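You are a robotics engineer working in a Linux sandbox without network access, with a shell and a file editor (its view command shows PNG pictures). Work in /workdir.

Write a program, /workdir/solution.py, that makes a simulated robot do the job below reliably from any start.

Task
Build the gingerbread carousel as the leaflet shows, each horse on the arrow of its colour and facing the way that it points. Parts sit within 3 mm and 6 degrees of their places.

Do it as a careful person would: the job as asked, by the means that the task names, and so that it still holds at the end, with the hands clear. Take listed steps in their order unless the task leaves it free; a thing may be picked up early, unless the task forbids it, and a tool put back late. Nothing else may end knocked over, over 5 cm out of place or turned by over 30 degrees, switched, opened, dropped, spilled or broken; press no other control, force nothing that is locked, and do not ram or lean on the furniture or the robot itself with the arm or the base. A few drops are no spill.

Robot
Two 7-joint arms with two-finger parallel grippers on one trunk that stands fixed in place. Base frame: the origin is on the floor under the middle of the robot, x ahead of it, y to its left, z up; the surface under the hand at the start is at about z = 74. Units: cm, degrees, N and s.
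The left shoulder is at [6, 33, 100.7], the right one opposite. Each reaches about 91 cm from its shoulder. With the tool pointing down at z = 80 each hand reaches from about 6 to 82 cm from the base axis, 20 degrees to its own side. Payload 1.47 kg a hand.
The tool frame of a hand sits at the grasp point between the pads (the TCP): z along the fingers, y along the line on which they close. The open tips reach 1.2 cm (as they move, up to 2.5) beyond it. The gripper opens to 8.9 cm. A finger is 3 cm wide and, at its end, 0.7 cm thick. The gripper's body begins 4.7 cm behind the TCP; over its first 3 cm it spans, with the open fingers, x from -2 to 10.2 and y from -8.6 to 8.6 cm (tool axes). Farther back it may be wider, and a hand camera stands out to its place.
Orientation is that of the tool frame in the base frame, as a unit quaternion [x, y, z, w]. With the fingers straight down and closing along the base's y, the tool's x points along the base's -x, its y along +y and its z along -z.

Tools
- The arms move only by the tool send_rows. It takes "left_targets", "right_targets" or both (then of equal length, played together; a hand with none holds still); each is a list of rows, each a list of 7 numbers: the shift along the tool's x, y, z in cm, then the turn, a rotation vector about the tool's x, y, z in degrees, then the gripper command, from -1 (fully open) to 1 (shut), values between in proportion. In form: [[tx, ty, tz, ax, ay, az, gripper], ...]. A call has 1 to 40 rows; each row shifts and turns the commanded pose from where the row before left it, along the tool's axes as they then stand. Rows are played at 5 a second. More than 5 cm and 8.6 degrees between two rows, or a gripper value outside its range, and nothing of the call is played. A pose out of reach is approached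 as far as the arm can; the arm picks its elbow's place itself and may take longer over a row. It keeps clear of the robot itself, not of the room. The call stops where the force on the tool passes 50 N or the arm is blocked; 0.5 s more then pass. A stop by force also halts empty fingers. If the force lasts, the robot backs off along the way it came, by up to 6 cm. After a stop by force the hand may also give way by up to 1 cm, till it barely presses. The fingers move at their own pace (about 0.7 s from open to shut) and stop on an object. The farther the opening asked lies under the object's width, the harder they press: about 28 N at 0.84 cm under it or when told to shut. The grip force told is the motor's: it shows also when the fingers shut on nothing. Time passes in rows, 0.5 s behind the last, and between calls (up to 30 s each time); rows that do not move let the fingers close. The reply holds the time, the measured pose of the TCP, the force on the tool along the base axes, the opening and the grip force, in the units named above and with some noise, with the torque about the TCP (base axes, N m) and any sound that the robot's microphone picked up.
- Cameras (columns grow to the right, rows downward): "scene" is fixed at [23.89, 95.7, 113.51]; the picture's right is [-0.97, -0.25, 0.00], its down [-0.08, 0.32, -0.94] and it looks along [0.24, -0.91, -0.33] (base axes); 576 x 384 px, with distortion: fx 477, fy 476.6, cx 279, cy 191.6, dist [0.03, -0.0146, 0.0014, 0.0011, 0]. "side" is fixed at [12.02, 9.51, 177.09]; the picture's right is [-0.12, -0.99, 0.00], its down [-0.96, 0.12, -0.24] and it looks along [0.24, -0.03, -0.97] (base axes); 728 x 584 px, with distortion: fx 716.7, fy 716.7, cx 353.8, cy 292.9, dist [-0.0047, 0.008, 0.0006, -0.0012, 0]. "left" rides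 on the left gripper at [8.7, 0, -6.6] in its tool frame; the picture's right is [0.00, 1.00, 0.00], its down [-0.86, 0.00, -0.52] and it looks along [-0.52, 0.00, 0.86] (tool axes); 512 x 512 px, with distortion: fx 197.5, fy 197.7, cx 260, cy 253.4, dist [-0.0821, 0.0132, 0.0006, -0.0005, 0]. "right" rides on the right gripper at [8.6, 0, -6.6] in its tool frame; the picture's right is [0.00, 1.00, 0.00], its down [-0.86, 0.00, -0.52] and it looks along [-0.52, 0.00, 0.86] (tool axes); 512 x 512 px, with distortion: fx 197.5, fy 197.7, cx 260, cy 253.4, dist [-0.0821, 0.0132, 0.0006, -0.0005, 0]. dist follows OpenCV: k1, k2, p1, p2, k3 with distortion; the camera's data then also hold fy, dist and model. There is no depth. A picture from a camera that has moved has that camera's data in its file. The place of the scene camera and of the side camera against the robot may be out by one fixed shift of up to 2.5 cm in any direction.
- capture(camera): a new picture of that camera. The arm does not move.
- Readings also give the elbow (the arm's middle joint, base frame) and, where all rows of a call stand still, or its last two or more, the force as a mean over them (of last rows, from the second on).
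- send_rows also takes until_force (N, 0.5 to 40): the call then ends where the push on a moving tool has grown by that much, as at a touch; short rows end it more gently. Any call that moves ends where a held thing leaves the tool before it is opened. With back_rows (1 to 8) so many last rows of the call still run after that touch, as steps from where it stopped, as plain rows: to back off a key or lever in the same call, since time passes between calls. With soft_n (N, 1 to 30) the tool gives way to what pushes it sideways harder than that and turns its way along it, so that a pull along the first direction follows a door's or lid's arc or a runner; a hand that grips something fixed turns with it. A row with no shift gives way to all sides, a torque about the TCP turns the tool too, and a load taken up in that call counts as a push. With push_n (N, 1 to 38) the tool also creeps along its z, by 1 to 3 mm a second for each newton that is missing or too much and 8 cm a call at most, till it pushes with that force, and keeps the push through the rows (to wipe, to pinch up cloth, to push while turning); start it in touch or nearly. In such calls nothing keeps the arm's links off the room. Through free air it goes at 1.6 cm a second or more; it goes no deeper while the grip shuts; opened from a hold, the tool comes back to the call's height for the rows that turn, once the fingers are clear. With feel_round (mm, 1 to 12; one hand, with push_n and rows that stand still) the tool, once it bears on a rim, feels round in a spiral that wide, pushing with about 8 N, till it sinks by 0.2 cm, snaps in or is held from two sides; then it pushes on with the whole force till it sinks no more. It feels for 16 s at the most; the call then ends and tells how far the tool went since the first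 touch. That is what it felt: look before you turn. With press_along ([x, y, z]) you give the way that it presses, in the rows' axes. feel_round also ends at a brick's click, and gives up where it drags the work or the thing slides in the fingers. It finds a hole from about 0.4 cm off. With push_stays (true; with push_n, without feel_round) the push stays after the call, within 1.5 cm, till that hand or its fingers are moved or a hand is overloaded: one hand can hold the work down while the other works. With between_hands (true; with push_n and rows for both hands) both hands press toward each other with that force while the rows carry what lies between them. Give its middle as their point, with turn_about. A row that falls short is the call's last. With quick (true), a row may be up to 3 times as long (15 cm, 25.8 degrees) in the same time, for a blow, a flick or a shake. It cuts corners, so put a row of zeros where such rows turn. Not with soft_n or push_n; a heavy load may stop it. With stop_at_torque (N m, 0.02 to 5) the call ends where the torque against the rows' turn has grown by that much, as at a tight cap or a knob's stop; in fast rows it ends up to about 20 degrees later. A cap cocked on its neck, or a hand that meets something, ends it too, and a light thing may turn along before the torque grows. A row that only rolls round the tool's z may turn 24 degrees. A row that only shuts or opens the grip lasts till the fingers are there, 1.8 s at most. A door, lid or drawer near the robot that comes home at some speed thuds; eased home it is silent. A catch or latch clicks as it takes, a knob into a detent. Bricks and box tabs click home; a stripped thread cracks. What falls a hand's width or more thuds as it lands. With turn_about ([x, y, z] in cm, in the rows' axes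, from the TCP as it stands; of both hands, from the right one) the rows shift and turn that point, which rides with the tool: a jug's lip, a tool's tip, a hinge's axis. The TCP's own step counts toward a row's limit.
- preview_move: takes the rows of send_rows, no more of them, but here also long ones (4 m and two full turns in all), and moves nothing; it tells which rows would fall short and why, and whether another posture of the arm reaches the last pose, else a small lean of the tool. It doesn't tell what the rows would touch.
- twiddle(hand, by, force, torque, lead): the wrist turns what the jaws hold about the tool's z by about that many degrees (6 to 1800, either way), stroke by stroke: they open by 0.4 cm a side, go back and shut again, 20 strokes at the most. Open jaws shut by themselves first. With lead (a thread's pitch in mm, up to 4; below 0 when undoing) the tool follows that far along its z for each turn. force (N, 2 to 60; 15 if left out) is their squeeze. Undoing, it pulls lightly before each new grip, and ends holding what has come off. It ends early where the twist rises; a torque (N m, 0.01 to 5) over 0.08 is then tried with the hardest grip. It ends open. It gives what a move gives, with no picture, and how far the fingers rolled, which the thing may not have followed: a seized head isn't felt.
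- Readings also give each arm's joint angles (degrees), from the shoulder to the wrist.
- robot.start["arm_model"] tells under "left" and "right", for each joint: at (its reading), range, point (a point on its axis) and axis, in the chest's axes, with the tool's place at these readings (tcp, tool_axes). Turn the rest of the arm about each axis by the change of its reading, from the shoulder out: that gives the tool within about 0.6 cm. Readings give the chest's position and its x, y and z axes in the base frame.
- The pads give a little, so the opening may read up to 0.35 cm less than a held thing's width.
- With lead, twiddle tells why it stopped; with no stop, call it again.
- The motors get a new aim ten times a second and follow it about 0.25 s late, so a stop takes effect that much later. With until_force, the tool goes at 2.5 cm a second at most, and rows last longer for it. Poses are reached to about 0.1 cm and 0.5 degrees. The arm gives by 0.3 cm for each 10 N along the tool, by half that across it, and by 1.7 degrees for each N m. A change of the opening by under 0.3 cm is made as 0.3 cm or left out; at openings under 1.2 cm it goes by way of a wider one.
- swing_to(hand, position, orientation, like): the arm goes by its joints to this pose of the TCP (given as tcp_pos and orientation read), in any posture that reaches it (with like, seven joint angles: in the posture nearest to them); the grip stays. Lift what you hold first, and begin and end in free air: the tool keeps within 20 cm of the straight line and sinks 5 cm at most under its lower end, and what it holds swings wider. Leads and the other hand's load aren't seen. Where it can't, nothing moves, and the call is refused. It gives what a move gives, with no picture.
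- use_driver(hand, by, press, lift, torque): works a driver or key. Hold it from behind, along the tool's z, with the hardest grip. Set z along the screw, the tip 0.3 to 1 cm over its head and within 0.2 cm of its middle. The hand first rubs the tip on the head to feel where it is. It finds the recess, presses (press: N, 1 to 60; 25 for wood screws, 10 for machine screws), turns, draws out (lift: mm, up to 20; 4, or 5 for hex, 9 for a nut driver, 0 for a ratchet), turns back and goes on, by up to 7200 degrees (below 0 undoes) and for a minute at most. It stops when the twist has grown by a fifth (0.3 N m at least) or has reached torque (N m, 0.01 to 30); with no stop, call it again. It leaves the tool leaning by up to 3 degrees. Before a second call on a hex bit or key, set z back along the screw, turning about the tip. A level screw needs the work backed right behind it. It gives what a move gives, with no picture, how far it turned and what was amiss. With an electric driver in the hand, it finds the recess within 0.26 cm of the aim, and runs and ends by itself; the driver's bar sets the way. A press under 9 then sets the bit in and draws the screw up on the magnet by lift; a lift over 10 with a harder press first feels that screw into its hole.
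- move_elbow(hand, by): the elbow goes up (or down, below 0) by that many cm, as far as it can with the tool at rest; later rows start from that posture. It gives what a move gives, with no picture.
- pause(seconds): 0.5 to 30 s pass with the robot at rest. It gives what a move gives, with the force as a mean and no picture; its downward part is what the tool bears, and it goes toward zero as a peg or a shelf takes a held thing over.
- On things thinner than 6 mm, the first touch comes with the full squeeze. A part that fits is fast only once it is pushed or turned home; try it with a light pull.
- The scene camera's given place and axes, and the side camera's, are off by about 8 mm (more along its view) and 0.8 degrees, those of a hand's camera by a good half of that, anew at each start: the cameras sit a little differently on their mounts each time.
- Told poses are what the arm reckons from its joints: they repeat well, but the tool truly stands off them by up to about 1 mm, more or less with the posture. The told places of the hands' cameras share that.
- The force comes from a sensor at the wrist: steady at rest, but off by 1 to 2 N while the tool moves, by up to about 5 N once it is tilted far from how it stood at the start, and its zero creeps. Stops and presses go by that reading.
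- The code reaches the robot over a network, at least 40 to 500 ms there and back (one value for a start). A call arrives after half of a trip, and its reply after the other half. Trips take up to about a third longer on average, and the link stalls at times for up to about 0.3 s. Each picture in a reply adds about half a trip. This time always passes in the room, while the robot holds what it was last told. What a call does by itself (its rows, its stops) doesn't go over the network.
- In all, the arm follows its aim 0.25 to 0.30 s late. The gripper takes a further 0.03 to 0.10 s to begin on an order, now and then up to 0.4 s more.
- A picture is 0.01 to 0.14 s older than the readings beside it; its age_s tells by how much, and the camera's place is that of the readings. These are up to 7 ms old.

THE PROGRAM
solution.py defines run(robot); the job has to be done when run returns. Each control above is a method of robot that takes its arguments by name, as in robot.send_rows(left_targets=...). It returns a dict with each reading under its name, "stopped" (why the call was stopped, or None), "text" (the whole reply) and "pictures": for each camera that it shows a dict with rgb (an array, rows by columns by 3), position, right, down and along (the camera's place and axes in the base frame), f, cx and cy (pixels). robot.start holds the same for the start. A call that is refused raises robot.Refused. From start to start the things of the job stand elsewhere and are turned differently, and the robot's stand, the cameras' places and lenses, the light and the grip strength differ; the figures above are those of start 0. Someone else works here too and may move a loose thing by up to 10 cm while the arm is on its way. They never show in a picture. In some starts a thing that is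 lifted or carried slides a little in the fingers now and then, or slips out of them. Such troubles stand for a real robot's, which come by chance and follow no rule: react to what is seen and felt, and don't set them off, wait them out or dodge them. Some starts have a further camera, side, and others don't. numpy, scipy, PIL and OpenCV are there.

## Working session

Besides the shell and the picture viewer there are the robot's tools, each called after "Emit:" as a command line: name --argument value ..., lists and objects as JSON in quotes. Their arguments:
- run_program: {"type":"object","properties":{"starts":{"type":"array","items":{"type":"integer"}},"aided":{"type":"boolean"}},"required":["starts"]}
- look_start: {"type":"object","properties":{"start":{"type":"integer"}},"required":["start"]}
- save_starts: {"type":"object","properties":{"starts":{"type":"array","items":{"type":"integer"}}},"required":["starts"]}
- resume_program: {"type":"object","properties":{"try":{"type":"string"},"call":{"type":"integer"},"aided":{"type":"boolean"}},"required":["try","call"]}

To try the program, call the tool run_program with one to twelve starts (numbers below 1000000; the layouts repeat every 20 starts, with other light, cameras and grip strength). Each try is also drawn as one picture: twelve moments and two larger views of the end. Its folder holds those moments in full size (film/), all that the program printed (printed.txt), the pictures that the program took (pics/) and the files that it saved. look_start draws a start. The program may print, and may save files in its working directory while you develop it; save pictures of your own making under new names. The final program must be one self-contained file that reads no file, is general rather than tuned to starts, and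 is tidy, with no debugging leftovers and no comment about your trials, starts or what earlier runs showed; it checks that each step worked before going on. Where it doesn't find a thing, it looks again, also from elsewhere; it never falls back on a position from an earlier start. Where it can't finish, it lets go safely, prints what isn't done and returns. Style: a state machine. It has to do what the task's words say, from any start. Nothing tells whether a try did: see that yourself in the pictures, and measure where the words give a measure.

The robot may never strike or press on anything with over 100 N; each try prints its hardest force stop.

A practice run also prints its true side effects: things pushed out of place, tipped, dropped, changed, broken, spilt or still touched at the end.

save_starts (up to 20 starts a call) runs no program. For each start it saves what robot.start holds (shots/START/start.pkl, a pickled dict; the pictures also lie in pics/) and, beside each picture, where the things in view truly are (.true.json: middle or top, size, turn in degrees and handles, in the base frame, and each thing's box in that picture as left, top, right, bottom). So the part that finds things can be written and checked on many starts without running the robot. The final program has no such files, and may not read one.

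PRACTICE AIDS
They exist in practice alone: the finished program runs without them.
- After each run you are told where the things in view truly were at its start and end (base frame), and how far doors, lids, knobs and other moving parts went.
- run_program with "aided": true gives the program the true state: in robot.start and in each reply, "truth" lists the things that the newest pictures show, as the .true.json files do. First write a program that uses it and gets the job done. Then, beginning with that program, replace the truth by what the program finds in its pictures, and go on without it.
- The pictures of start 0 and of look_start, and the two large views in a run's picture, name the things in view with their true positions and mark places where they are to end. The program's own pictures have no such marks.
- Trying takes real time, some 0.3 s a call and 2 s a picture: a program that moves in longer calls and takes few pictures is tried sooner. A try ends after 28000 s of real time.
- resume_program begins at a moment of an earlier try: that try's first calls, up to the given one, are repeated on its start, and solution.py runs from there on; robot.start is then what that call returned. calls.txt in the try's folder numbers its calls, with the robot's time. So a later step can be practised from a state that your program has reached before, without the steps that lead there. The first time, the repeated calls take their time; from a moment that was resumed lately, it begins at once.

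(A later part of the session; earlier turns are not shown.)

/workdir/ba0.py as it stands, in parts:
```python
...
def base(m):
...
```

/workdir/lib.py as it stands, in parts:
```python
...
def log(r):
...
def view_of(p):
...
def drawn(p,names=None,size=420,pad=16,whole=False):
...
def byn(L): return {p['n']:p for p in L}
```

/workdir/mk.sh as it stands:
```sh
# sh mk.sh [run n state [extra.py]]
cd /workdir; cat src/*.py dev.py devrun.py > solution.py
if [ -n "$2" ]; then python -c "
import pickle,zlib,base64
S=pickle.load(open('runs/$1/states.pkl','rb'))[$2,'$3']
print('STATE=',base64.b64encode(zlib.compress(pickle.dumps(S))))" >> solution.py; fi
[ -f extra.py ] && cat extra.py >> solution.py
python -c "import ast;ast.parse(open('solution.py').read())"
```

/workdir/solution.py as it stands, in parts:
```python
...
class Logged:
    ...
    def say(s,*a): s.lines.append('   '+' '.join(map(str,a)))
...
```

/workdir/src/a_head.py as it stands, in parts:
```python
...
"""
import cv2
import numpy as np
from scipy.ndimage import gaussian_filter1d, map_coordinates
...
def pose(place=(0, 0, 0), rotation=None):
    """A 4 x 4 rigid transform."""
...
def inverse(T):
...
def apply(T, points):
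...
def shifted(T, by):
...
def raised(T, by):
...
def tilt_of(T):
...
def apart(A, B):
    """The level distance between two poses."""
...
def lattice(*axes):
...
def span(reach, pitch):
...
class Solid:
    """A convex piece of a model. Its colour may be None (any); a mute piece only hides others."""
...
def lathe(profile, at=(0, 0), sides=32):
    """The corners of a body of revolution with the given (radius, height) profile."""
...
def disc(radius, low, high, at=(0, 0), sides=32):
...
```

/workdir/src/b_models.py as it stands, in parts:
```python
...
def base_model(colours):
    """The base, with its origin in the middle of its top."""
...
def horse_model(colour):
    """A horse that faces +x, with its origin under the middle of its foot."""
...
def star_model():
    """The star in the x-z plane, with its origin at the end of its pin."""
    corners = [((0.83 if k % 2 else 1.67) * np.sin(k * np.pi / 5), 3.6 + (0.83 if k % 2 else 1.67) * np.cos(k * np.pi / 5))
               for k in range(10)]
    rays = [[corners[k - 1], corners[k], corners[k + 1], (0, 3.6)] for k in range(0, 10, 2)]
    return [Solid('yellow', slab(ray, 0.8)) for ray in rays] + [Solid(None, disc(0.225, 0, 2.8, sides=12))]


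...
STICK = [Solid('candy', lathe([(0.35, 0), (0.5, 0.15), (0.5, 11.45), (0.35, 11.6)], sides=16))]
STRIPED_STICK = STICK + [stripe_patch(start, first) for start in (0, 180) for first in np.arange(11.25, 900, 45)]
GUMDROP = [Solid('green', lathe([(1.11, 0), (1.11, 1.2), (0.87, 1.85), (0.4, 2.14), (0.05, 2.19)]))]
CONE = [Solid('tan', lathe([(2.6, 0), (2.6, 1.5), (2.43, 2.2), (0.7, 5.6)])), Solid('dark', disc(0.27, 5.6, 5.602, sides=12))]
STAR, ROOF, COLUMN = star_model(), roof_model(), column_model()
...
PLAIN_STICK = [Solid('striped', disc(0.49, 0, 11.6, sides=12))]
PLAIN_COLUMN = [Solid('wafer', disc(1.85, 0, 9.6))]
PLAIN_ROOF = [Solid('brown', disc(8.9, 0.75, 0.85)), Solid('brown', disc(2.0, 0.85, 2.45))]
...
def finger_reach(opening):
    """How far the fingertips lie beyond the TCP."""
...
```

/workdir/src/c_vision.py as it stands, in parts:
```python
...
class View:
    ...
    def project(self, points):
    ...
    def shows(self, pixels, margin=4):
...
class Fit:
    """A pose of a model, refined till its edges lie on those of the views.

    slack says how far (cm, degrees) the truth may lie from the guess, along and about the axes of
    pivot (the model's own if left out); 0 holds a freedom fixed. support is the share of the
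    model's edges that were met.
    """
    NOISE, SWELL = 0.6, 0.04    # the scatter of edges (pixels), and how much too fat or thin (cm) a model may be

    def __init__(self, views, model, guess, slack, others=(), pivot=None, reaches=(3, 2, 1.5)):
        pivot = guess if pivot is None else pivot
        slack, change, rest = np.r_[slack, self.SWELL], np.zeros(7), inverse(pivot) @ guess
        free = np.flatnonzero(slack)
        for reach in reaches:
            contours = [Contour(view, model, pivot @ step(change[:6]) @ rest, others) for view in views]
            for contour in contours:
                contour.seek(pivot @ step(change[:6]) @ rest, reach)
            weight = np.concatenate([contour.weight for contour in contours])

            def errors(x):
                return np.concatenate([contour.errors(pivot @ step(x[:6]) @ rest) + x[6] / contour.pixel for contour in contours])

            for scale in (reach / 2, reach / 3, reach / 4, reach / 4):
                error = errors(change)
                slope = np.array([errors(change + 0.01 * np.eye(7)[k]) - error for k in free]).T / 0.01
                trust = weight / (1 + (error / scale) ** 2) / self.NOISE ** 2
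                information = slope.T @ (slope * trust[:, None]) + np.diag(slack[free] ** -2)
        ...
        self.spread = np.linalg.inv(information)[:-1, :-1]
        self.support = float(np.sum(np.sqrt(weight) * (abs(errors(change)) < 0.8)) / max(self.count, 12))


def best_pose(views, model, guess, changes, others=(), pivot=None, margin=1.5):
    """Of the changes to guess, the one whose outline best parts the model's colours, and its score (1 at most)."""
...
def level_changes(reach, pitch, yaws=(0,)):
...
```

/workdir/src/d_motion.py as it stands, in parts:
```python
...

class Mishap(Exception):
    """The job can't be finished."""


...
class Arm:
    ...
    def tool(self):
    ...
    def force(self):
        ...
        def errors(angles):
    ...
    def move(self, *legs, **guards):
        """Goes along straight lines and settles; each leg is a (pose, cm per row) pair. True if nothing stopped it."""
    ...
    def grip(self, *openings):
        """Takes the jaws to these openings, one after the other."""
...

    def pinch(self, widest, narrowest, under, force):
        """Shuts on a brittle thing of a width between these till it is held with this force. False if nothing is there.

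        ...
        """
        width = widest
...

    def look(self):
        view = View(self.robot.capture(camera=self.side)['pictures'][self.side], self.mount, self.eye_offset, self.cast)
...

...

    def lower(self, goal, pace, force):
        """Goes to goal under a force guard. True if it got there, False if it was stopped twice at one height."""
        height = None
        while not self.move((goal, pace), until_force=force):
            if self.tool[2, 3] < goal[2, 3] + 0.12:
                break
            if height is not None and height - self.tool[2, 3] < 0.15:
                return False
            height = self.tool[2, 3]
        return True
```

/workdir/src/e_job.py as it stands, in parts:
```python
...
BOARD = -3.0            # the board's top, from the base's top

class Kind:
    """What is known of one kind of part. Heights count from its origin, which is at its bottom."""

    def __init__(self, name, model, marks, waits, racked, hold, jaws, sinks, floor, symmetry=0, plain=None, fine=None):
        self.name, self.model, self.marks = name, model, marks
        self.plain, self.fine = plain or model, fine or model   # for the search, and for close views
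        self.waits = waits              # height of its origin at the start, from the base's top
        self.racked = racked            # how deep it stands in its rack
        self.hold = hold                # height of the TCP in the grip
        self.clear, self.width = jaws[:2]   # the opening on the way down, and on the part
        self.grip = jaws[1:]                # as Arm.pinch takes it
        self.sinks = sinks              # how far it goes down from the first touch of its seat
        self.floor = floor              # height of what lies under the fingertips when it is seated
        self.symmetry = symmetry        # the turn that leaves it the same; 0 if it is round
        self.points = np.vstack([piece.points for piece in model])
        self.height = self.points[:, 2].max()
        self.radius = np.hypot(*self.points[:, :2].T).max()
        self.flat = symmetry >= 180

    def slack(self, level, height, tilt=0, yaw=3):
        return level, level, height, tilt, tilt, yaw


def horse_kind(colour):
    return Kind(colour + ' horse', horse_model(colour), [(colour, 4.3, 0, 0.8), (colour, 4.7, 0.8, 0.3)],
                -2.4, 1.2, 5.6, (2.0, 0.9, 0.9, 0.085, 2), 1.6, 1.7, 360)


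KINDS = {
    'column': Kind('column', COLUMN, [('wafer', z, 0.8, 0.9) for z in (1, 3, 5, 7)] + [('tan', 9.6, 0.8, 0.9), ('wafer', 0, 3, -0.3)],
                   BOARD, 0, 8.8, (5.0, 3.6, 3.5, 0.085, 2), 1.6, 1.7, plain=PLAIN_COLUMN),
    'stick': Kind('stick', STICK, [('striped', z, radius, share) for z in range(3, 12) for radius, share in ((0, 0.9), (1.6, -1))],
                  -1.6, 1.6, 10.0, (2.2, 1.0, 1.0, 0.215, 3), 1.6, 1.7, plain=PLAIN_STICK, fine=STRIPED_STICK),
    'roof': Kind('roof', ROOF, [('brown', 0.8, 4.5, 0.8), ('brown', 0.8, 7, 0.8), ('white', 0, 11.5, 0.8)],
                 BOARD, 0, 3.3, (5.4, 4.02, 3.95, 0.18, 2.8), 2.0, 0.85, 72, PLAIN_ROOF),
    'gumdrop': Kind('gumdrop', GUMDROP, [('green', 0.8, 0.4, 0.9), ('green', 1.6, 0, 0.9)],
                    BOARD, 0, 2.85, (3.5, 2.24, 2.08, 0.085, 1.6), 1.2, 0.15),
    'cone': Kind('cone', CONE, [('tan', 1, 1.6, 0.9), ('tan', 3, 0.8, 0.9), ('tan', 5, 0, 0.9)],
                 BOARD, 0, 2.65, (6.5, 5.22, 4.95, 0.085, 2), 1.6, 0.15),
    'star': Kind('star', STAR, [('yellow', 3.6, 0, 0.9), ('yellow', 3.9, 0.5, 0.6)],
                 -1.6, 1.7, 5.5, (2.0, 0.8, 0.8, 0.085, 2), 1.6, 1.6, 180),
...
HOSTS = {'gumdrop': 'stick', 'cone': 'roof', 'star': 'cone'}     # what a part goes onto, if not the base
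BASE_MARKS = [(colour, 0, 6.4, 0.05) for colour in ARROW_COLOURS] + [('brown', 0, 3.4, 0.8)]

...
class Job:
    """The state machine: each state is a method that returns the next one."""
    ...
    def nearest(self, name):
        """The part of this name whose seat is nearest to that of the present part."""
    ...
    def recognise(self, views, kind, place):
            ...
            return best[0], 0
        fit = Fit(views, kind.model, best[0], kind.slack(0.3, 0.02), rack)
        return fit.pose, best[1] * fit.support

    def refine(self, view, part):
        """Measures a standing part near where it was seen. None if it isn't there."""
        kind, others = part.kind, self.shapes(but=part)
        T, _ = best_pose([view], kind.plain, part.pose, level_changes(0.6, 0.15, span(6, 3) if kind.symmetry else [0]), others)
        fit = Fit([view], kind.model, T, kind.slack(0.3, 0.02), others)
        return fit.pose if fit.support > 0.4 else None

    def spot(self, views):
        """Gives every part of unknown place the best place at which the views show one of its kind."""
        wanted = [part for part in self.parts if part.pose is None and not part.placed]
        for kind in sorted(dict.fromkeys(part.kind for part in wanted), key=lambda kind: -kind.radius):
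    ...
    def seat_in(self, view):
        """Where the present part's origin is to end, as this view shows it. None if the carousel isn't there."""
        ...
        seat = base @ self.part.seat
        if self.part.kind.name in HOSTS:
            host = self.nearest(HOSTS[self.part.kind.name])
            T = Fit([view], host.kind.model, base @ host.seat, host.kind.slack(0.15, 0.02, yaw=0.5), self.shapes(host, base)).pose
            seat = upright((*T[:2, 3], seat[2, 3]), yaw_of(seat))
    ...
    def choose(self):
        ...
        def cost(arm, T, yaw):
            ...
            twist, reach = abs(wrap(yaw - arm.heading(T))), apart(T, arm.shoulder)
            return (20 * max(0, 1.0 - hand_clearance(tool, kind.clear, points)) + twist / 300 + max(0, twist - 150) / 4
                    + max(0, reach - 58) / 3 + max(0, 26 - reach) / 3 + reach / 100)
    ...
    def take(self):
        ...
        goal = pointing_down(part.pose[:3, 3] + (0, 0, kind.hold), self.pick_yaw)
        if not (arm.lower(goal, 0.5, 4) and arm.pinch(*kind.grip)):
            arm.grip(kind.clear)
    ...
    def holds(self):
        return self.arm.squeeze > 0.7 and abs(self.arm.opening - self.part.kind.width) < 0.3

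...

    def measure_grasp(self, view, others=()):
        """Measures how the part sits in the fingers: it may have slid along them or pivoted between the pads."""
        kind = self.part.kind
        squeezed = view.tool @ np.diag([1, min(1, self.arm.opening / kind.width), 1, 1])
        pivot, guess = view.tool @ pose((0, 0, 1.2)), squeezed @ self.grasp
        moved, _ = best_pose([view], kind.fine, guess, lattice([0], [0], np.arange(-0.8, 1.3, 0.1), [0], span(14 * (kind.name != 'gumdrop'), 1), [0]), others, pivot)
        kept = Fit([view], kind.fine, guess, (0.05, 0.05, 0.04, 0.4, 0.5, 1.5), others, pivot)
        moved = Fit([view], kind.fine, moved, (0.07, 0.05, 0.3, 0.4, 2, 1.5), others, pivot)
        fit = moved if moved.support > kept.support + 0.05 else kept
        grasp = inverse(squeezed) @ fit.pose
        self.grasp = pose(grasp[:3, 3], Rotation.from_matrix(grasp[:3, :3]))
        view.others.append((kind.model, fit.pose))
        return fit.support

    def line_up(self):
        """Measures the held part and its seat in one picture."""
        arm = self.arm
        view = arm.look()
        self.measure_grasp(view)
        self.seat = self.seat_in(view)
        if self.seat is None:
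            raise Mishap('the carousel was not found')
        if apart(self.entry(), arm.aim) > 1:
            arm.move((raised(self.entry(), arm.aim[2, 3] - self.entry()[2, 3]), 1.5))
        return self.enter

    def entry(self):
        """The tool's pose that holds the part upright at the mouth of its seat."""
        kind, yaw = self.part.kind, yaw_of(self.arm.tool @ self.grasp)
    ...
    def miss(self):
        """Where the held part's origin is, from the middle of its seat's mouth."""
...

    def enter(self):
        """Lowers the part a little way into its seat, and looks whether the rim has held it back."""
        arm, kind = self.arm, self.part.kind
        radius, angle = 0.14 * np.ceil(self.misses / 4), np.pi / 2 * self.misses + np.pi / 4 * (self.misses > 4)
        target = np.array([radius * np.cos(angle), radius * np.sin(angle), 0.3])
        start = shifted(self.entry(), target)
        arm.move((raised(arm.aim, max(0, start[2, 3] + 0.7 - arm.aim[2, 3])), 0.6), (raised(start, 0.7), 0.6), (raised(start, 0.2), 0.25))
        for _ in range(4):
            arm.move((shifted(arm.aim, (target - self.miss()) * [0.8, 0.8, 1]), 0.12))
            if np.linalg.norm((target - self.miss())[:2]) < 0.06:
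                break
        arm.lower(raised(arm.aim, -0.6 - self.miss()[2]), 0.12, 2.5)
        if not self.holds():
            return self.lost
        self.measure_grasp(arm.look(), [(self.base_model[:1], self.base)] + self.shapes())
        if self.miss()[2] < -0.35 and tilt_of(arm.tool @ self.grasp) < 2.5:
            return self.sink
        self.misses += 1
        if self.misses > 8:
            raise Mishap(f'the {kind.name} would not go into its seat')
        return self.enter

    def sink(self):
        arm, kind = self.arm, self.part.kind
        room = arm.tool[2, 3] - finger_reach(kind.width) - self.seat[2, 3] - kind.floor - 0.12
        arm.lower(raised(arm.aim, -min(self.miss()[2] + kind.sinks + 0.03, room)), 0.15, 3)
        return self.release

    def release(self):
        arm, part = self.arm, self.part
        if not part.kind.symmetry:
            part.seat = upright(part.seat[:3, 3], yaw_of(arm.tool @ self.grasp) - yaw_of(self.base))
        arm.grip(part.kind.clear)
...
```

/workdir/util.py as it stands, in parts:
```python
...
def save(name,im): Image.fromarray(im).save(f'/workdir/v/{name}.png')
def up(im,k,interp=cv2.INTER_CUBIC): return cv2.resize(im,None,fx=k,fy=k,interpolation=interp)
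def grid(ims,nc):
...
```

View /workdir/v/c.png

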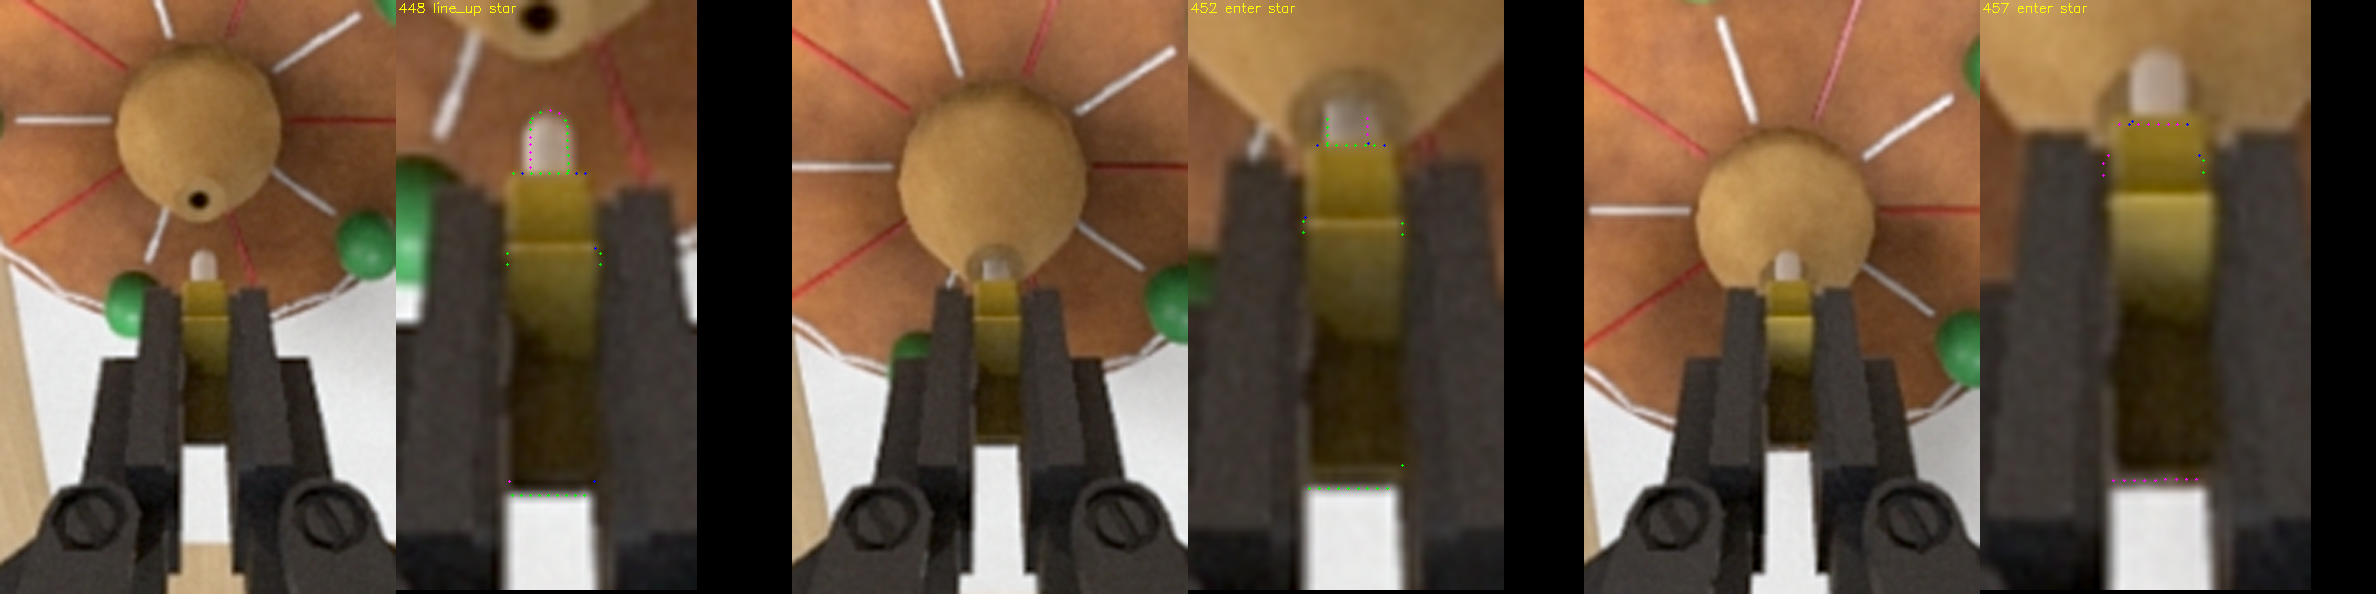

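```bash
cd /workdir && cat > tr.sh <<'E'
# sh tr.sh RUN FROM TO [width]
awk -v a=${2:-0} -v b=${3:-99999} '/^#/{n=substr($1,2)+0} n>=a&&n<=b' runs/$1/trace.txt | sed -e 's/send_rows //; s/  */ /g; s/until_force/uf/; s/\[\([a-z_]*\) [a-z ]*\]/\1/; s/stopped in row \([0-9]*\) ([a-z ]*): the force on the tool changed.\{0,16\}/STOP\1 /' | cut -c1-${4:-150}
E
sh tr.sh 024_start23 280 292; sh tr.sh 024_start23 252 254
cat > t.py <<'E'
from lib import *
L=byn(log('024_start23')); M=byn(log('023_start22'))
save('c',grid([drawn(L[n],['roof'],size=480,whole=True) for n in (282,284,287)]+[drawn(M[n],['stick'],size=400,pad=40) for n in (174,218)]+[drawn(L[255],['stick'],size=400,pad=40)],3))
E
python t.py
```

```text
#280 t530.6 choose swing_to right 0 [34.92, -27.98, 108.41] e(-10.59 -37.72 12.46) F[0.6, 0.2, -1.0] o2.24 g0.1 
== choose stick -> approach n 280 cpu 0.1 roof left -1 -1
#281 t532.0 approach swing_to left 0 [37.26, 47.25, 95.92] e(2.27 -11.95 -12.46) F[-0.1, -0.1, -0.8] o2.2 g0.1 
 fit roof sup 0.96 n 1139 [0.079 0.022 0. 0. 0. 0.016 0.026] rel [ 0.577 29.993 -3.036] yaw -0.2 tilt 0.0
#283 t535.6 approach left 11 [44.11, 47.17, 81.38] e(-0.05 -0.02 -0.02) F[0.3, -0.5, -0.3] o5.4 g0.1 
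 fit roof sup 0.06 n 1565 [-0.041 0.079 -0.001 0. 0. -1.011 -0.02 ] rel [ 0.536 30.072 -3.037] yaw -1.2 tilt 0.0
== approach roof -> choose n 284 cpu 1.4 
== choose roof -> approach n 284 cpu 0.0 roof left -1 -1
#285 t538.4 approach left 6 [44.14, 47.2, 95.96] e(-0.02 0.01 0.08) F[0.4, 0.0, -0.2] o5.4 g0.1 
#286 t540.3 approach swing_to left 0 [37.25, 47.29, 95.89] e(-6.91 0.10 0.01) F[0.3, -0.3, -0.5] o5.4 g0.1 
 fit roof sup 0.06 n 1137 [ 0.003 0.147 -0.004 0. 0. -0.135 0.005] rel [-0.004 29.991 -3.04 ] yaw -6.3 tilt 0.0
 fit roof sup 0.95 n 1089 [ 0.048 -0.02 -0.02 0. 0. -0.894 0.03 ] rel [-0.778 23.57 -3.02 ] yaw -0.3 tilt 0.0
== approach roof -> choose n 287 cpu 1.9 
== choose roof -> approach n 287 cpu 0.0 roof left -1 -1
#288 t543.4 approach swing_to left 0 [35.79, 40.85, 95.86] e(-1.41 -6.43 -0.02) F[0.3, 0.1, -0.5] o5.4 g0.0 
 fit roof sup 0.95 n 1139 [ 0.029 -0.045 0.032 0. 0. 0.009 0.027] rel [-0.749 23.525 -2.988] yaw -0.3 tilt 0.0
#290 t547.5 approach left 11 [42.77, 40.71, 81.46] e(0.00 -0.02 0.02) F[0.6, 0.0, -0.3] o5.4 g0.1 
 fit roof sup 0.87 n 1560 [ 0.016 0.008 -0.036 0. 0. -0.038 -0.017] rel [-0.733 23.533 -3.024] yaw -0.4 tilt 0.0
 fit roof sup 0.90 n 2700 [ 0.014 0.007 -0.036 0. 0. -0.023 -0.005] rel [-0.735 23.532 -3.024] yaw -0.3 tilt 0.0
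== approach roof -> take n 291 cpu 2.2 
#292 t551.4 take left 7 {'uf': 4} [42.82, 40.71, 78.67] e(0.04 -0.03 0.01) F[-0.1, 0.1, -0.1] o5.4 g0.0 
#252 t482.9 choose left 3 [36.74, 12.72, 95.93] e(-0.09 0.01 0.04) F[0.7, 0.0, -0.4] o2.2 g0.0 
#253 t485.6 choose swing_to left 0 [34.98, 59.21, 108.43] e(-1.85 46.50 12.54) F[0.3, 0.0, -0.6] o2.2 g0.1 
== choose stick -> approach n 253 cpu 0.1 stick right 16 46
#254 t487.1 approach swing_to right 0 [25.9, -23.78, 95.94] e(-9.04 4.16 -12.51) F[0.9, 0.0, -0.7] o1.96 g0.0 
 fit stick sup 0.18 n 37 [-0.002 -0.195 0. 0. 0. -0.089 -0.009] rel [-10.829 -40.685 -1.595] yaw 1.5 tilt 0.0
== approach stick -> choose n 255 cpu 0.6 
== choose stick -> search n 255 cpu 0.0 stick right 16 46
```

View /workdir/v/c.png

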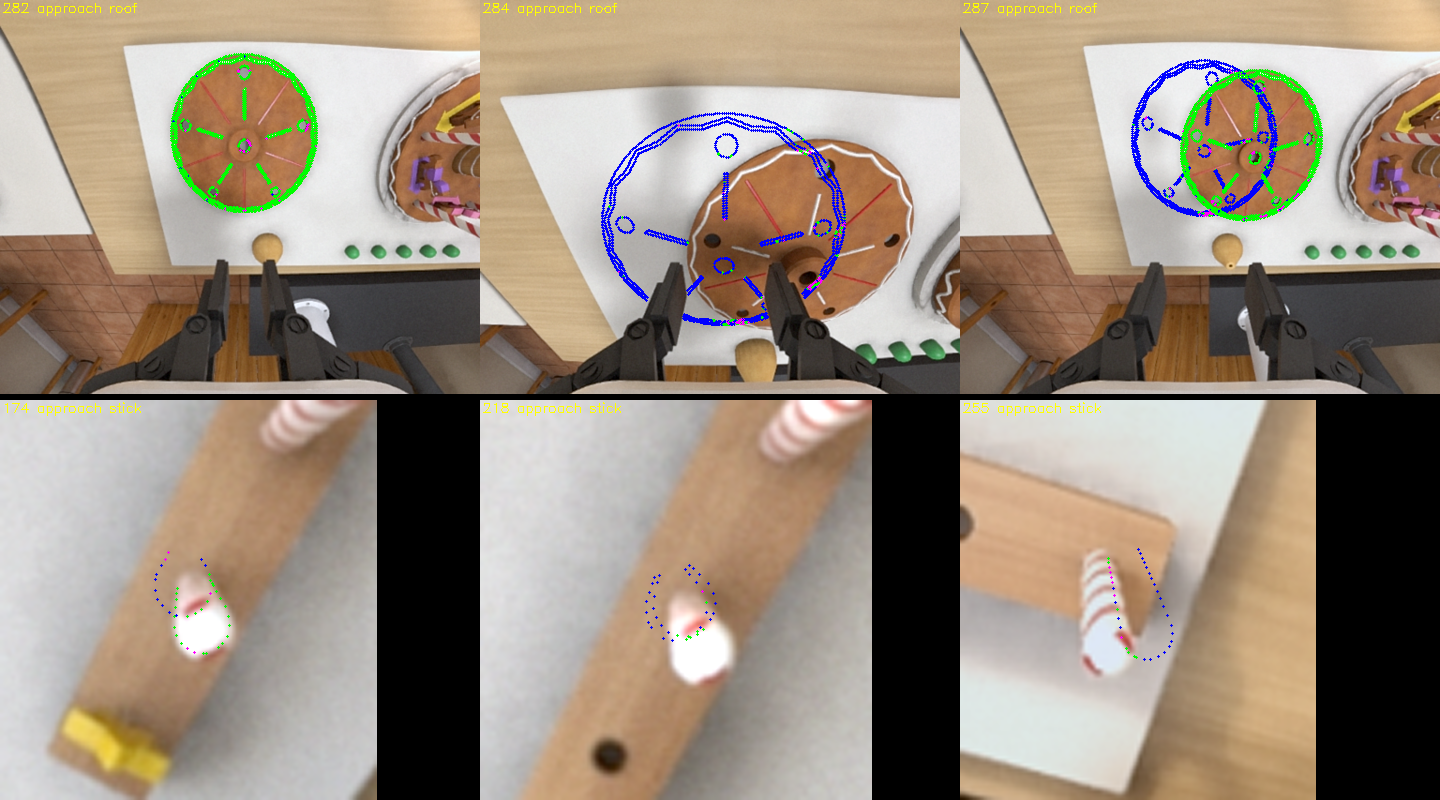

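```bash
cd /workdir && cat > t.py <<'E'
from lib import *
L=byn(log('024_start23')); M=byn(log('023_start22'))
ims=[]
for p in (L[448],L[452]):
    v=view_of(p); g=L[448]['ctx']['before']['d']['grasp']; T=v.tool@g
    im=(255*(v.rgb/240).clip(0,1)**.7).astype(np.uint8)
    k=7; x0,y0=240,255; c=up(im[y0:y0+80,x0:x0+42],k)
    pts=[(0,0,0),(.225,0,0),(.98,0,2.25),(1.588,0,4.116),(0,0,5.27),(-1.588,0,4.116)]
    for P in pts:
        for y in ((-.4,.4) if P[2]>1 else (-.25,.25)):
            for s in (1,-1):
                Q=np.array([P[0]*s,y,P[2]]); 
                if (inverse(v.tool)@T@np.r_[Q,1])[0]<-.1 and P[2]<4: continue
                q=(v.project(apply(T,Q))-[x0,y0]+.5)*k-.5; cv2.circle(c,(int(q[0]),int(q[1])),2,(255,0,0),-1)
    ims.append(c)
# side views of the waiting star
for LL,ns in ((L,range(1,47)),):
    for n in ns:
        if n in LL:
            v=view_of(LL[n]); T=[f['pose'] for f in L[440]['fits'] if f['name']=='star'][-1]
            uv=v.project(apply(T,(0,0,3))); d=apply(inverse(T),v.eye)
            if v.shows(uv,20) and uv[1]<330: print(n,d.round(1))
save('c',grid(ims,2))
E
python t.py
```

```text
3 [11.4  7.3 27.8]
5 [17.4  2.7 27.8]
7 [ 5.7 10.8 31. ]
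9 [-6.1 18.8 27.8]
11 [-6.9  5.9 27.6]
21 [ 8.2 -0.9 31.8]
23 [ 20.4 -12.8  31.8]
26 [ 4.8 26.  28.6]
28 [ 6.6 34.1 28.5]
30 [ 1.5 21.3 31.6]
32 [-3.7  8.4 28.6]
34 [-10.6  17.7  28.6]
44 [ 6.8 35.2 32.5]
```

View /workdir/v/c.png

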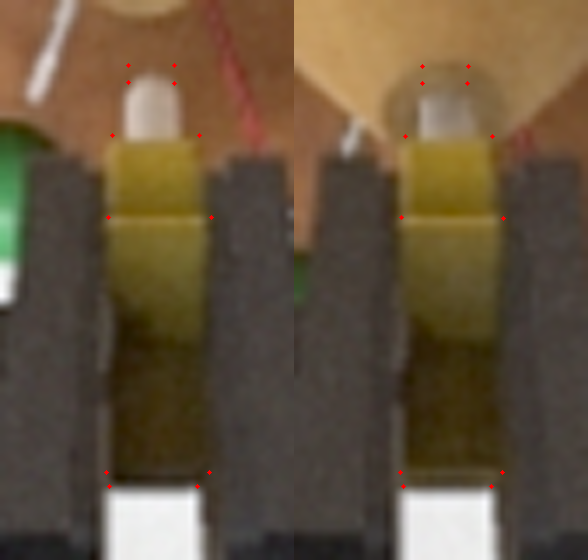

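```bash
cd /workdir && cp -r src src_v6 && python - <<'E'
p='src/b_models.py'; s=open(p).read()
s=s.replace("[Solid(None, disc(0.225, 0, 2.8, sides=12))]","[Solid(None, lathe([(0.13, 0), (0.26, 0.15), (0.26, 2.8)], sides=12))]")
s=s.replace("disc(0.27, 5.6, 5.602","disc(0.28, 5.6, 5.602")
open(p,'w').write(s)
p='src/a_head.py'; s=open(p).read()
s=s.replace("import cv2\n","from collections import namedtuple\n\nimport cv2\n",1)
open(p,'w').write(s)
p='src/c_vision.py'; s=open(p).read()
s=s.replace('''        self.support = float(np.sum(np.sqrt(weight) * (abs(errors(change)) < 0.8)) / max(self.count, 12))
''','''        self.met = float(np.sum(np.sqrt(weight) * (abs(errors(change)) < 0.8)))
        self.support = self.met / max(self.count, 12)
''').replace('''0 holds a freedom fixed. support is the share of the
    model's edges that were met.''','''0 holds a freedom fixed. met is the number of the
    model's edge points that were met, and support their share.''')
open(p,'w').write(s)
p='src/d_motion.py'; s=open(p).read()
s=s.replace('''class Mishap(''','''# A grip: the opening on the way down, the thing's greatest and least width, how much less is asked, and the least force.
Jaws = namedtuple('Jaws', 'clear widest narrowest under force')


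class Mishap(''')
a=s.index('    def pinch('); b=s.index('    def look(')
s=s[:a]+'''    def pinch(self, jaws):
        """Shuts lightly on a brittle thing. False if nothing is there.

        The jaws press hard once they are asked for a millimetre less than a rigid thing's width. Short
        of that their force varies from one shutting to the next, so they try till it is enough.
        """
        width = jaws.widest
        self.grip(width + 0.02)
        for attempt in range(12):
            if self.squeeze >= jaws.force * (1 if attempt < 8 else 0.6):
                return True
            if self.squeeze > 0.6:
                width = max(width, self.opening - 0.03)
            else:
                width = max(jaws.narrowest, min(width, self.opening + 0.01))
            self.grip(width + 0.5, width - jaws.under)
        return False

'''+s[b:]
a=s.index('    def lower(')
s=s[:a]+'''    def lower(self, goal, pace, force):
        """Goes down to goal under a force guard. False if something holds the tool back.

        The guard may also trip in free air, so one stop that leaves no load behind doesn't count.
        """
        unloaded, height = self.force[2], np.inf
        while True:
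            arrived = self.move((goal, pace), until_force=force)
            if self.force[2] - unloaded > 0.7 * force:
                return False
            if arrived or self.tool[2, 3] < goal[2, 3] + 0.12:
                return True
            if height - self.tool[2, 3] < 0.15:
                return False
            height = self.tool[2, 3]
'''
open(p,'w').write(s)

p='src/e_job.py'; s=open(p).read()
a=s.index('class Kind:'); b=s.index('BASE_MARKS =')
s=s[:a]+'''class Kind:
    """What is known of one kind of part. Heights count from its origin, which is at its bottom."""
    waits = BOARD       # the height of its origin at the start, from the base's top
    racked = 0          # how deep it stands in its rack
    host = None         # the kind that it goes onto, if not the base
    sinks = 1.6         # how far it goes down from the first touch of its seat
    floor = 1.7         # the height of what lies under the fingertips when it is seated
    symmetry = 0        # the turn that leaves it the same; 0 if it is round
    sway = 14           # how far it may pivot between the pads
    soft = False        # whether it gives in the grip

    def __init__(self, name, model, marks, hold, jaws, mate, **traits):
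        self.name, self.model, self.marks, self.jaws = name, model, marks, jaws
        self.hold = hold                    # the height of the TCP in the grip
        self.mate = mate                    # the radius of what fits its seat
        self.plain = self.fine = model      # for the search, and for close views
        self.__dict__.update(traits)
        self.points = np.vstack([piece.points for piece in model])
        self.height = self.points[:, 2].max()
        self.radius = np.hypot(*self.points[:, :2].T).max()
        self.flat = self.symmetry >= 180


def slack(level, height, tilt=0, yaw=3):
    return level, level, height, tilt, tilt, yaw


def horse_kind(colour):
    return Kind(colour + ' horse', horse_model(colour), [(colour, 4.3, 0, 0.8), (colour, 4.7, 0.8, 0.3)],
                5.6, Jaws(2.0, 0.9, 0.9, 0.085, 2), 1.5, waits=-2.4, racked=1.2, symmetry=360)


KINDS = {kind.name: kind for kind in (
    Kind('column', COLUMN, [('wafer', z, 0.8, 0.9) for z in (1, 3, 5, 7)] + [('tan', 9.6, 0.8, 0.9), ('wafer', 0, 3, -0.3)],
         8.8, Jaws(5.0, 3.6, 3.5, 0.085, 2), 1.8, plain=PLAIN_COLUMN),
    Kind('stick', STICK, [('striped', z, radius, share) for z in range(3, 12) for radius, share in ((0, 0.9), (1.6, -1))],
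         10.0, Jaws(2.2, 1.0, 1.0, 0.215, 3), 0.5, waits=-1.6, racked=1.6, plain=PLAIN_STICK, fine=STRIPED_STICK),
    Kind('roof', ROOF, [('brown', 0.8, 4.5, 0.8), ('brown', 0.8, 7, 0.8), ('white', 0, 11.5, 0.8)],
         3.3, Jaws(5.4, 4.02, 3.95, 0.18, 2.8), 7.8, sinks=2.0, floor=0.85, symmetry=72, soft=True, plain=PLAIN_ROOF),
    Kind('gumdrop', GUMDROP, [('green', 0.8, 0.4, 0.9), ('green', 1.6, 0, 0.9)],
         2.75, Jaws(3.5, 2.24, 2.08, 0.085, 1.6), 0.55, host='stick', sinks=1.2, floor=0.1, sway=0),
    Kind('cone', CONE, [('tan', 1, 1.6, 0.9), ('tan', 3, 0.8, 0.9), ('tan', 5, 0, 0.9)],
         2.5, Jaws(6.5, 5.22, 4.95, 0.085, 2), 2.05, host='roof', floor=0.15, sway=18),
    Kind('star', STAR, [('yellow', 3.6, 0, 0.9), ('yellow', 3.9, 0.5, 0.6)],
         5.5, Jaws(2.0, 0.8, 0.8, 0.085, 2), 0.26, host='cone', waits=-1.6, racked=1.7, symmetry=180, sway=0))}
'''+s[b:]
s=s.replace("host.kind.slack(","slack(").replace("kind.slack(","slack(").replace("kind.clear","kind.jaws.clear").replace("arm.pinch(*kind.grip)","arm.pinch(kind.jaws)")
s=s.replace('''        if self.part.kind.name in HOSTS:
            host = self.nearest(HOSTS[self.part.kind.name])''','''        if self.part.kind.host:
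            host = self.nearest(self.part.kind.host)''')
a=s.index('    def refine('); b=s.index('    def spot(')
s=s[:a]+'''    def refine(self, view, part):
        """Measures a standing part near where it was seen. None if it isn't there."""
        kind, others = part.kind, self.shapes(but=part)
        fit = Fit([view], kind.model, part.pose, slack(0.3, 0.02), others)
        if fit.support < 0.7:
            T, _ = best_pose([view], kind.model, part.pose, level_changes(0.6, 0.15, span(6, 3) if kind.symmetry else [0]), others)
            fit = max(fit, Fit([view], kind.model, T, slack(0.3, 0.02), others), key=lambda fit: fit.support)
        return fit.pose if fit.support > 0.4 else None

'''+s[b:]
s=s.replace("return self.arm.squeeze > 0.7 and abs(self.arm.opening - self.part.kind.width) < 0.3","return self.arm.squeeze > 0.7")
a=s.index('    def measure_grasp('); b=s.index('    def entry(')
s=s[:a]+'''    def measure_grasp(self, view, others=()):
        """Measures how the part sits in the fingers: it may have slid along them or pivoted between the pads."""
        kind = self.part.kind
        squeezed = view.tool @ np.diag([1, self.arm.opening / kind.jaws.widest if kind.soft else 1, 1, 1])
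        pivot, guess = view.tool @ pose((0, 0, 1.2)), squeezed @ self.grasp
        moved, _ = best_pose([view], kind.fine, guess, lattice([0], [0], np.arange(-0.8, 1.6, 0.1), [0], span(kind.sway, 1), [0]), others, pivot)
        kept = Fit([view], kind.fine, guess, (0.05, 0.05, 0.04, 0.4, 0.5, 1.5), others, pivot)
        moved = Fit([view], kind.fine, moved, (0.06, 0.05, 0.3, 0.4, 2 if kind.sway else 0.5, 1.5), others, pivot)
        fit = moved if moved.met > 1.08 * kept.met + 3 else kept
        grasp = inverse(squeezed) @ fit.pose
        self.grasp = pose(grasp[:3, 3], Rotation.from_matrix(grasp[:3, :3]))
        view.others.append((kind.model, fit.pose))
        return fit.support

    def line_up(self):
        """Measures the held part and its seat in one picture."""
        arm = self.arm
        view = arm.look()
        if self.measure_grasp(view) < 0.45 and not self.holds():
            return self.lost
        self.seat = self.seat_in(view)
        if self.seat is None:
            raise Mishap('the carousel was not found')
        if apart(self.entry(), arm.aim) > 1:
            arm.move((raised(self.entry(), arm.aim[2, 3] - self.entry()[2, 3]), 1.5))
        return self.enter

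'''+s[b:]
a=s.index('    def enter('); b=s.index('    def release(')
s=s[:a]+'''    def enter(self):
        """Lowers the part a little way into its seat, and looks whether the rim has held it back."""
        arm, kind = self.arm, self.part.kind
        radius, angle = 0.14 * np.ceil(self.misses / 4), np.pi / 2 * self.misses + np.pi / 4 * (self.misses > 4)
        target = np.array([radius * np.cos(angle), radius * np.sin(angle), 0.3])
        start = shifted(self.entry(), target)
        if self.misses or self.miss()[2] < 1:
            arm.move((raised(arm.aim, 1.2 - min(0, self.miss()[2])), 0.5), (raised(start, 0.9), 0.5))
        free = arm.lower(raised(start, 0.2), 0.35, 2.5)
        for _ in range(4):
            free = free and arm.lower(shifted(arm.aim, (target - self.miss()) * [0.8, 0.8, 1]), 0.12, 2.5)
            if np.linalg.norm((target - self.miss())[:2]) < 0.06:
                break
        free = free and arm.lower(raised(arm.aim, -0.6 - self.miss()[2]), 0.07, 2.5)
        support = self.measure_grasp(arm.look(), [(self.base_model[:1], self.base)] + self.shapes())
        highest = self.miss()[2] + kind.mate * np.sin(np.radians(tilt_of(arm.tool @ self.grasp)))
        if free and highest < -0.28 and support > 0.45:
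            return self.sink
        if not self.holds():
            return self.release
        self.misses += 1
        if self.misses > 8:
            raise Mishap(f'the {kind.name} would not go into its seat')
        return self.enter

    def sink(self):
        arm, kind = self.arm, self.part.kind
        room = arm.tool[2, 3] - finger_reach(arm.opening) - self.seat[2, 3] - kind.floor - 0.12
        arm.lower(raised(arm.aim, -min(self.miss()[2] + kind.sinks - 0.05, room)), 0.1, 2.5)
        return self.release

'''+s[b:]
open(p,'w').write(s)
E
cat > extra.py <<'E'
def hook(job,r):
    ch=Job.choose
    job.script=['drop stick','cone','star','redo star','redo star','unstar','redo cone','redo cone','drop green horse','drop gumdrop','dropbase blue horse']
    def choose(job):
        cur=getattr(job,'cur',None)
        if cur is not None and not cur.placed and not getattr(job,'dropped',0):
            job.parts.remove(cur); job.parts.insert(0,cur); return ch(job)
        if not job.script: return job.finish
        cmd=job.script.pop(0); r.say('SCRIPT',cmd); job.dropped=0; job.cmd=cmd
        name='star' if cmd=='unstar' else cmd.split(' ',1)[1] if cmd.startswith(('drop','redo')) else cmd
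        p=next(p for p in job.parts if p.kind.name==name)
        if p.placed: p.pose=job.base@p.seat; p.placed=False; p.kind.racked=p.kind.racked or 1.6 ; p.tries=0
        job.cur=p; job.parts.remove(p); job.parts.insert(0,p); return ch(job)
    Job.choose=choose
    ca=Job.carry
    def carry(job):
        arm=job.arm
        if job.cmd.startswith('drop') or job.cmd=='unstar':
            k=job.part.kind; start=arm.aim
            xy={'stick':(-4,-20),'green horse':(-3,-30),'gumdrop':(-14,16),'star':(0,24),'blue horse':(-3,-24)}[k.name]
            h=max(start[2,3]+k.racked+2,job.base[2,3]+k.hold+4)
            first=raised(start,h-start[2,3]); last=pose((job.base[0,3]+xy[0],job.base[1,3]+xy[1],h))@pose(-start[:3,3])@start
            arm.move((raised(start,k.racked+.4),.5),(first,2),(last,2))
            if k.name=='star': arm.move((raised(last,job.base[2,3]+k.hold+4-h),2))
            try: arm.grip(k.jaws.clear)
            except Mishap: r.say('BROKE')
            try: arm.move((raised(arm.aim,3),1))
            except Mishap: r.say('BROKE')
            arm.look(); job.dropped=1; job.grasp=None; job.part.pose=None
            return job.choose
        return ca(job)
    Job.carry=carry
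    sh=Job.shapes
    def shapes(job,but=None,base=None):
        return [(m,T) for m,T in sh(job,but,base) if len(m)>1 or m[0].colour is not None or T[2,3]<job.base[2,3]+5]
    Job.shapes=shapes
E
sh mk.sh 022_start1 87 choose; grep -n "STATE=" solution.py | cut -c1-40
```

```text
1260:STATE= b'eJzVWnlcE9f2B2W1uKKvah8YrV
```

Emit:
resume_program --try "022_start1" --call 87

```text
start 1: the program crashed; ended at 192 s after 3 calls; force stops 0; side effects: none; picture: runs/025_start1/film.png
truly, at the start (base frame, cm): gingerbread base middle [48.6, 1.4, 76.9], turned -90.0 degrees; pink gingerbread horse middle [51.8, -31.8, 79.0], turned -180.0 degrees; blue gingerbread horse middle [51.7, -16.2, 79.0], turned 0.0 degrees; green gingerbread horse middle [51.8, -37.0, 79.0], turned 0.0 degrees; yellow gingerbread horse middle [51.7, -21.4, 79.0], turned -180.0 degrees; purple gingerbread horse middle [51.7, -26.6, 79.0], turned 0.0 degrees; wafer column middle [33.9, 17.8, 80.8], turned -90.0 degrees; candy stick middle [37.2, -20.3, 82.6], turned -90.0 degrees; gumdrop middle [31.8, 11.7, 76.5], turned -90.0 degrees; candy stick middle [37.2, -24.9, 82.6], turned -90.0 degrees; gumdrop middle [31.8, 6.5, 76.5], turned -90.0 degrees; candy stick middle [37.3, -29.5, 82.6], turned -90.0 degrees; gumdrop middle [31.9, 1.3, 76.5], turned -90.0 degrees; candy stick middle [37.3, -34.1, 82.6], turned -90.0 degrees; gumdrop middle [31.9, -3.9, 76.5], turned -90.0 degrees; candy stick middle [37.3, -38.7, 82.6], turned -90.0 degrees
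truly, at the end (base frame, cm): gingerbread base middle [48.6, 1.4, 76.9], turned -90.0 degrees; pink gingerbread horse middle [51.8, -31.8, 79.0], turned -180.0 degrees; blue gingerbread horse middle [51.7, -16.2, 79.0], turned 0.0 degrees; green gingerbread horse middle [51.8, -37.0, 79.0], turned 0.0 degrees; yellow gingerbread horse middle [51.7, -21.4, 79.0], turned -180.0 degrees; purple gingerbread horse middle [51.7, -26.6, 79.0], turned 0.0 degrees; wafer column middle [48.5, 1.4, 82.2], turned -104.0 degrees; candy stick middle [37.2, -20.3, 82.6], turned -90.0 degrees; gumdrop middle [31.8, 11.7, 76.5], turned -90.0 degrees; candy stick middle [37.2, -24.9, 82.6], turned -90.0 degrees; gumdrop middle [31.8, 6.5, 76.5], turned -90.0 degrees; candy stick middle [37.3, -29.5, 82.6], turned -90.0 degrees; gumdrop middle [31.9, 1.3, 76.5], turned -90.0 degrees; candy stick middle [37.3, -34.1, 82.6], turned -90.0 degrees; gumdrop middle [31.9, -3.9, 76.5], turned -90.0 degrees; candy stick middle [37.3, -38.7, 82.6], turned -90.0 degrees
real 5 s
Traceback (most recent call last):
  File "solution.py", line 1244, in run
    try: nxt=state()
             ~~~~~^^
  File "solution.py", line 1023, in approach
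    seen = self.refine(views[0], part)
  File "solution.py", line 868, in refine
    fit = Fit([view], kind.model, part.pose, slack(0.3, 0.02), others)
  File "solution.py", line 1233, in fit
    init(s,views,model,guess,slack,*a,**k); name=names.get(id(model),'base' if len(model)==22 else 'horse')
    ~~~~^^^^^^^^^^^^^^^^^^^^^^^^^^^^^^^^^^
  File "solution.py", line 435, in __init__
    contour.seek(pivot @ step(change[:6]) @ rest, reach)
    ~~~~~~~~~~~~^^^^^^^^^^^^^^^^^^^^^^^^^^^^^^^^^^^^^^^^
  File "solution.py", line 404, in seek
    match = view.match(self.colours, line)
  File "solution.py", line 342, in match
    result[rows] = sample(self.mask(colour), pixels[rows])
                          ~~~~~~~~~^^^^^^^^
  File "solution.py", line 331, in mask
    middle, half, least, most = COLOURS[colour]
                                ~~~~~~~^^^^^^^^
KeyError: 'cone'
```

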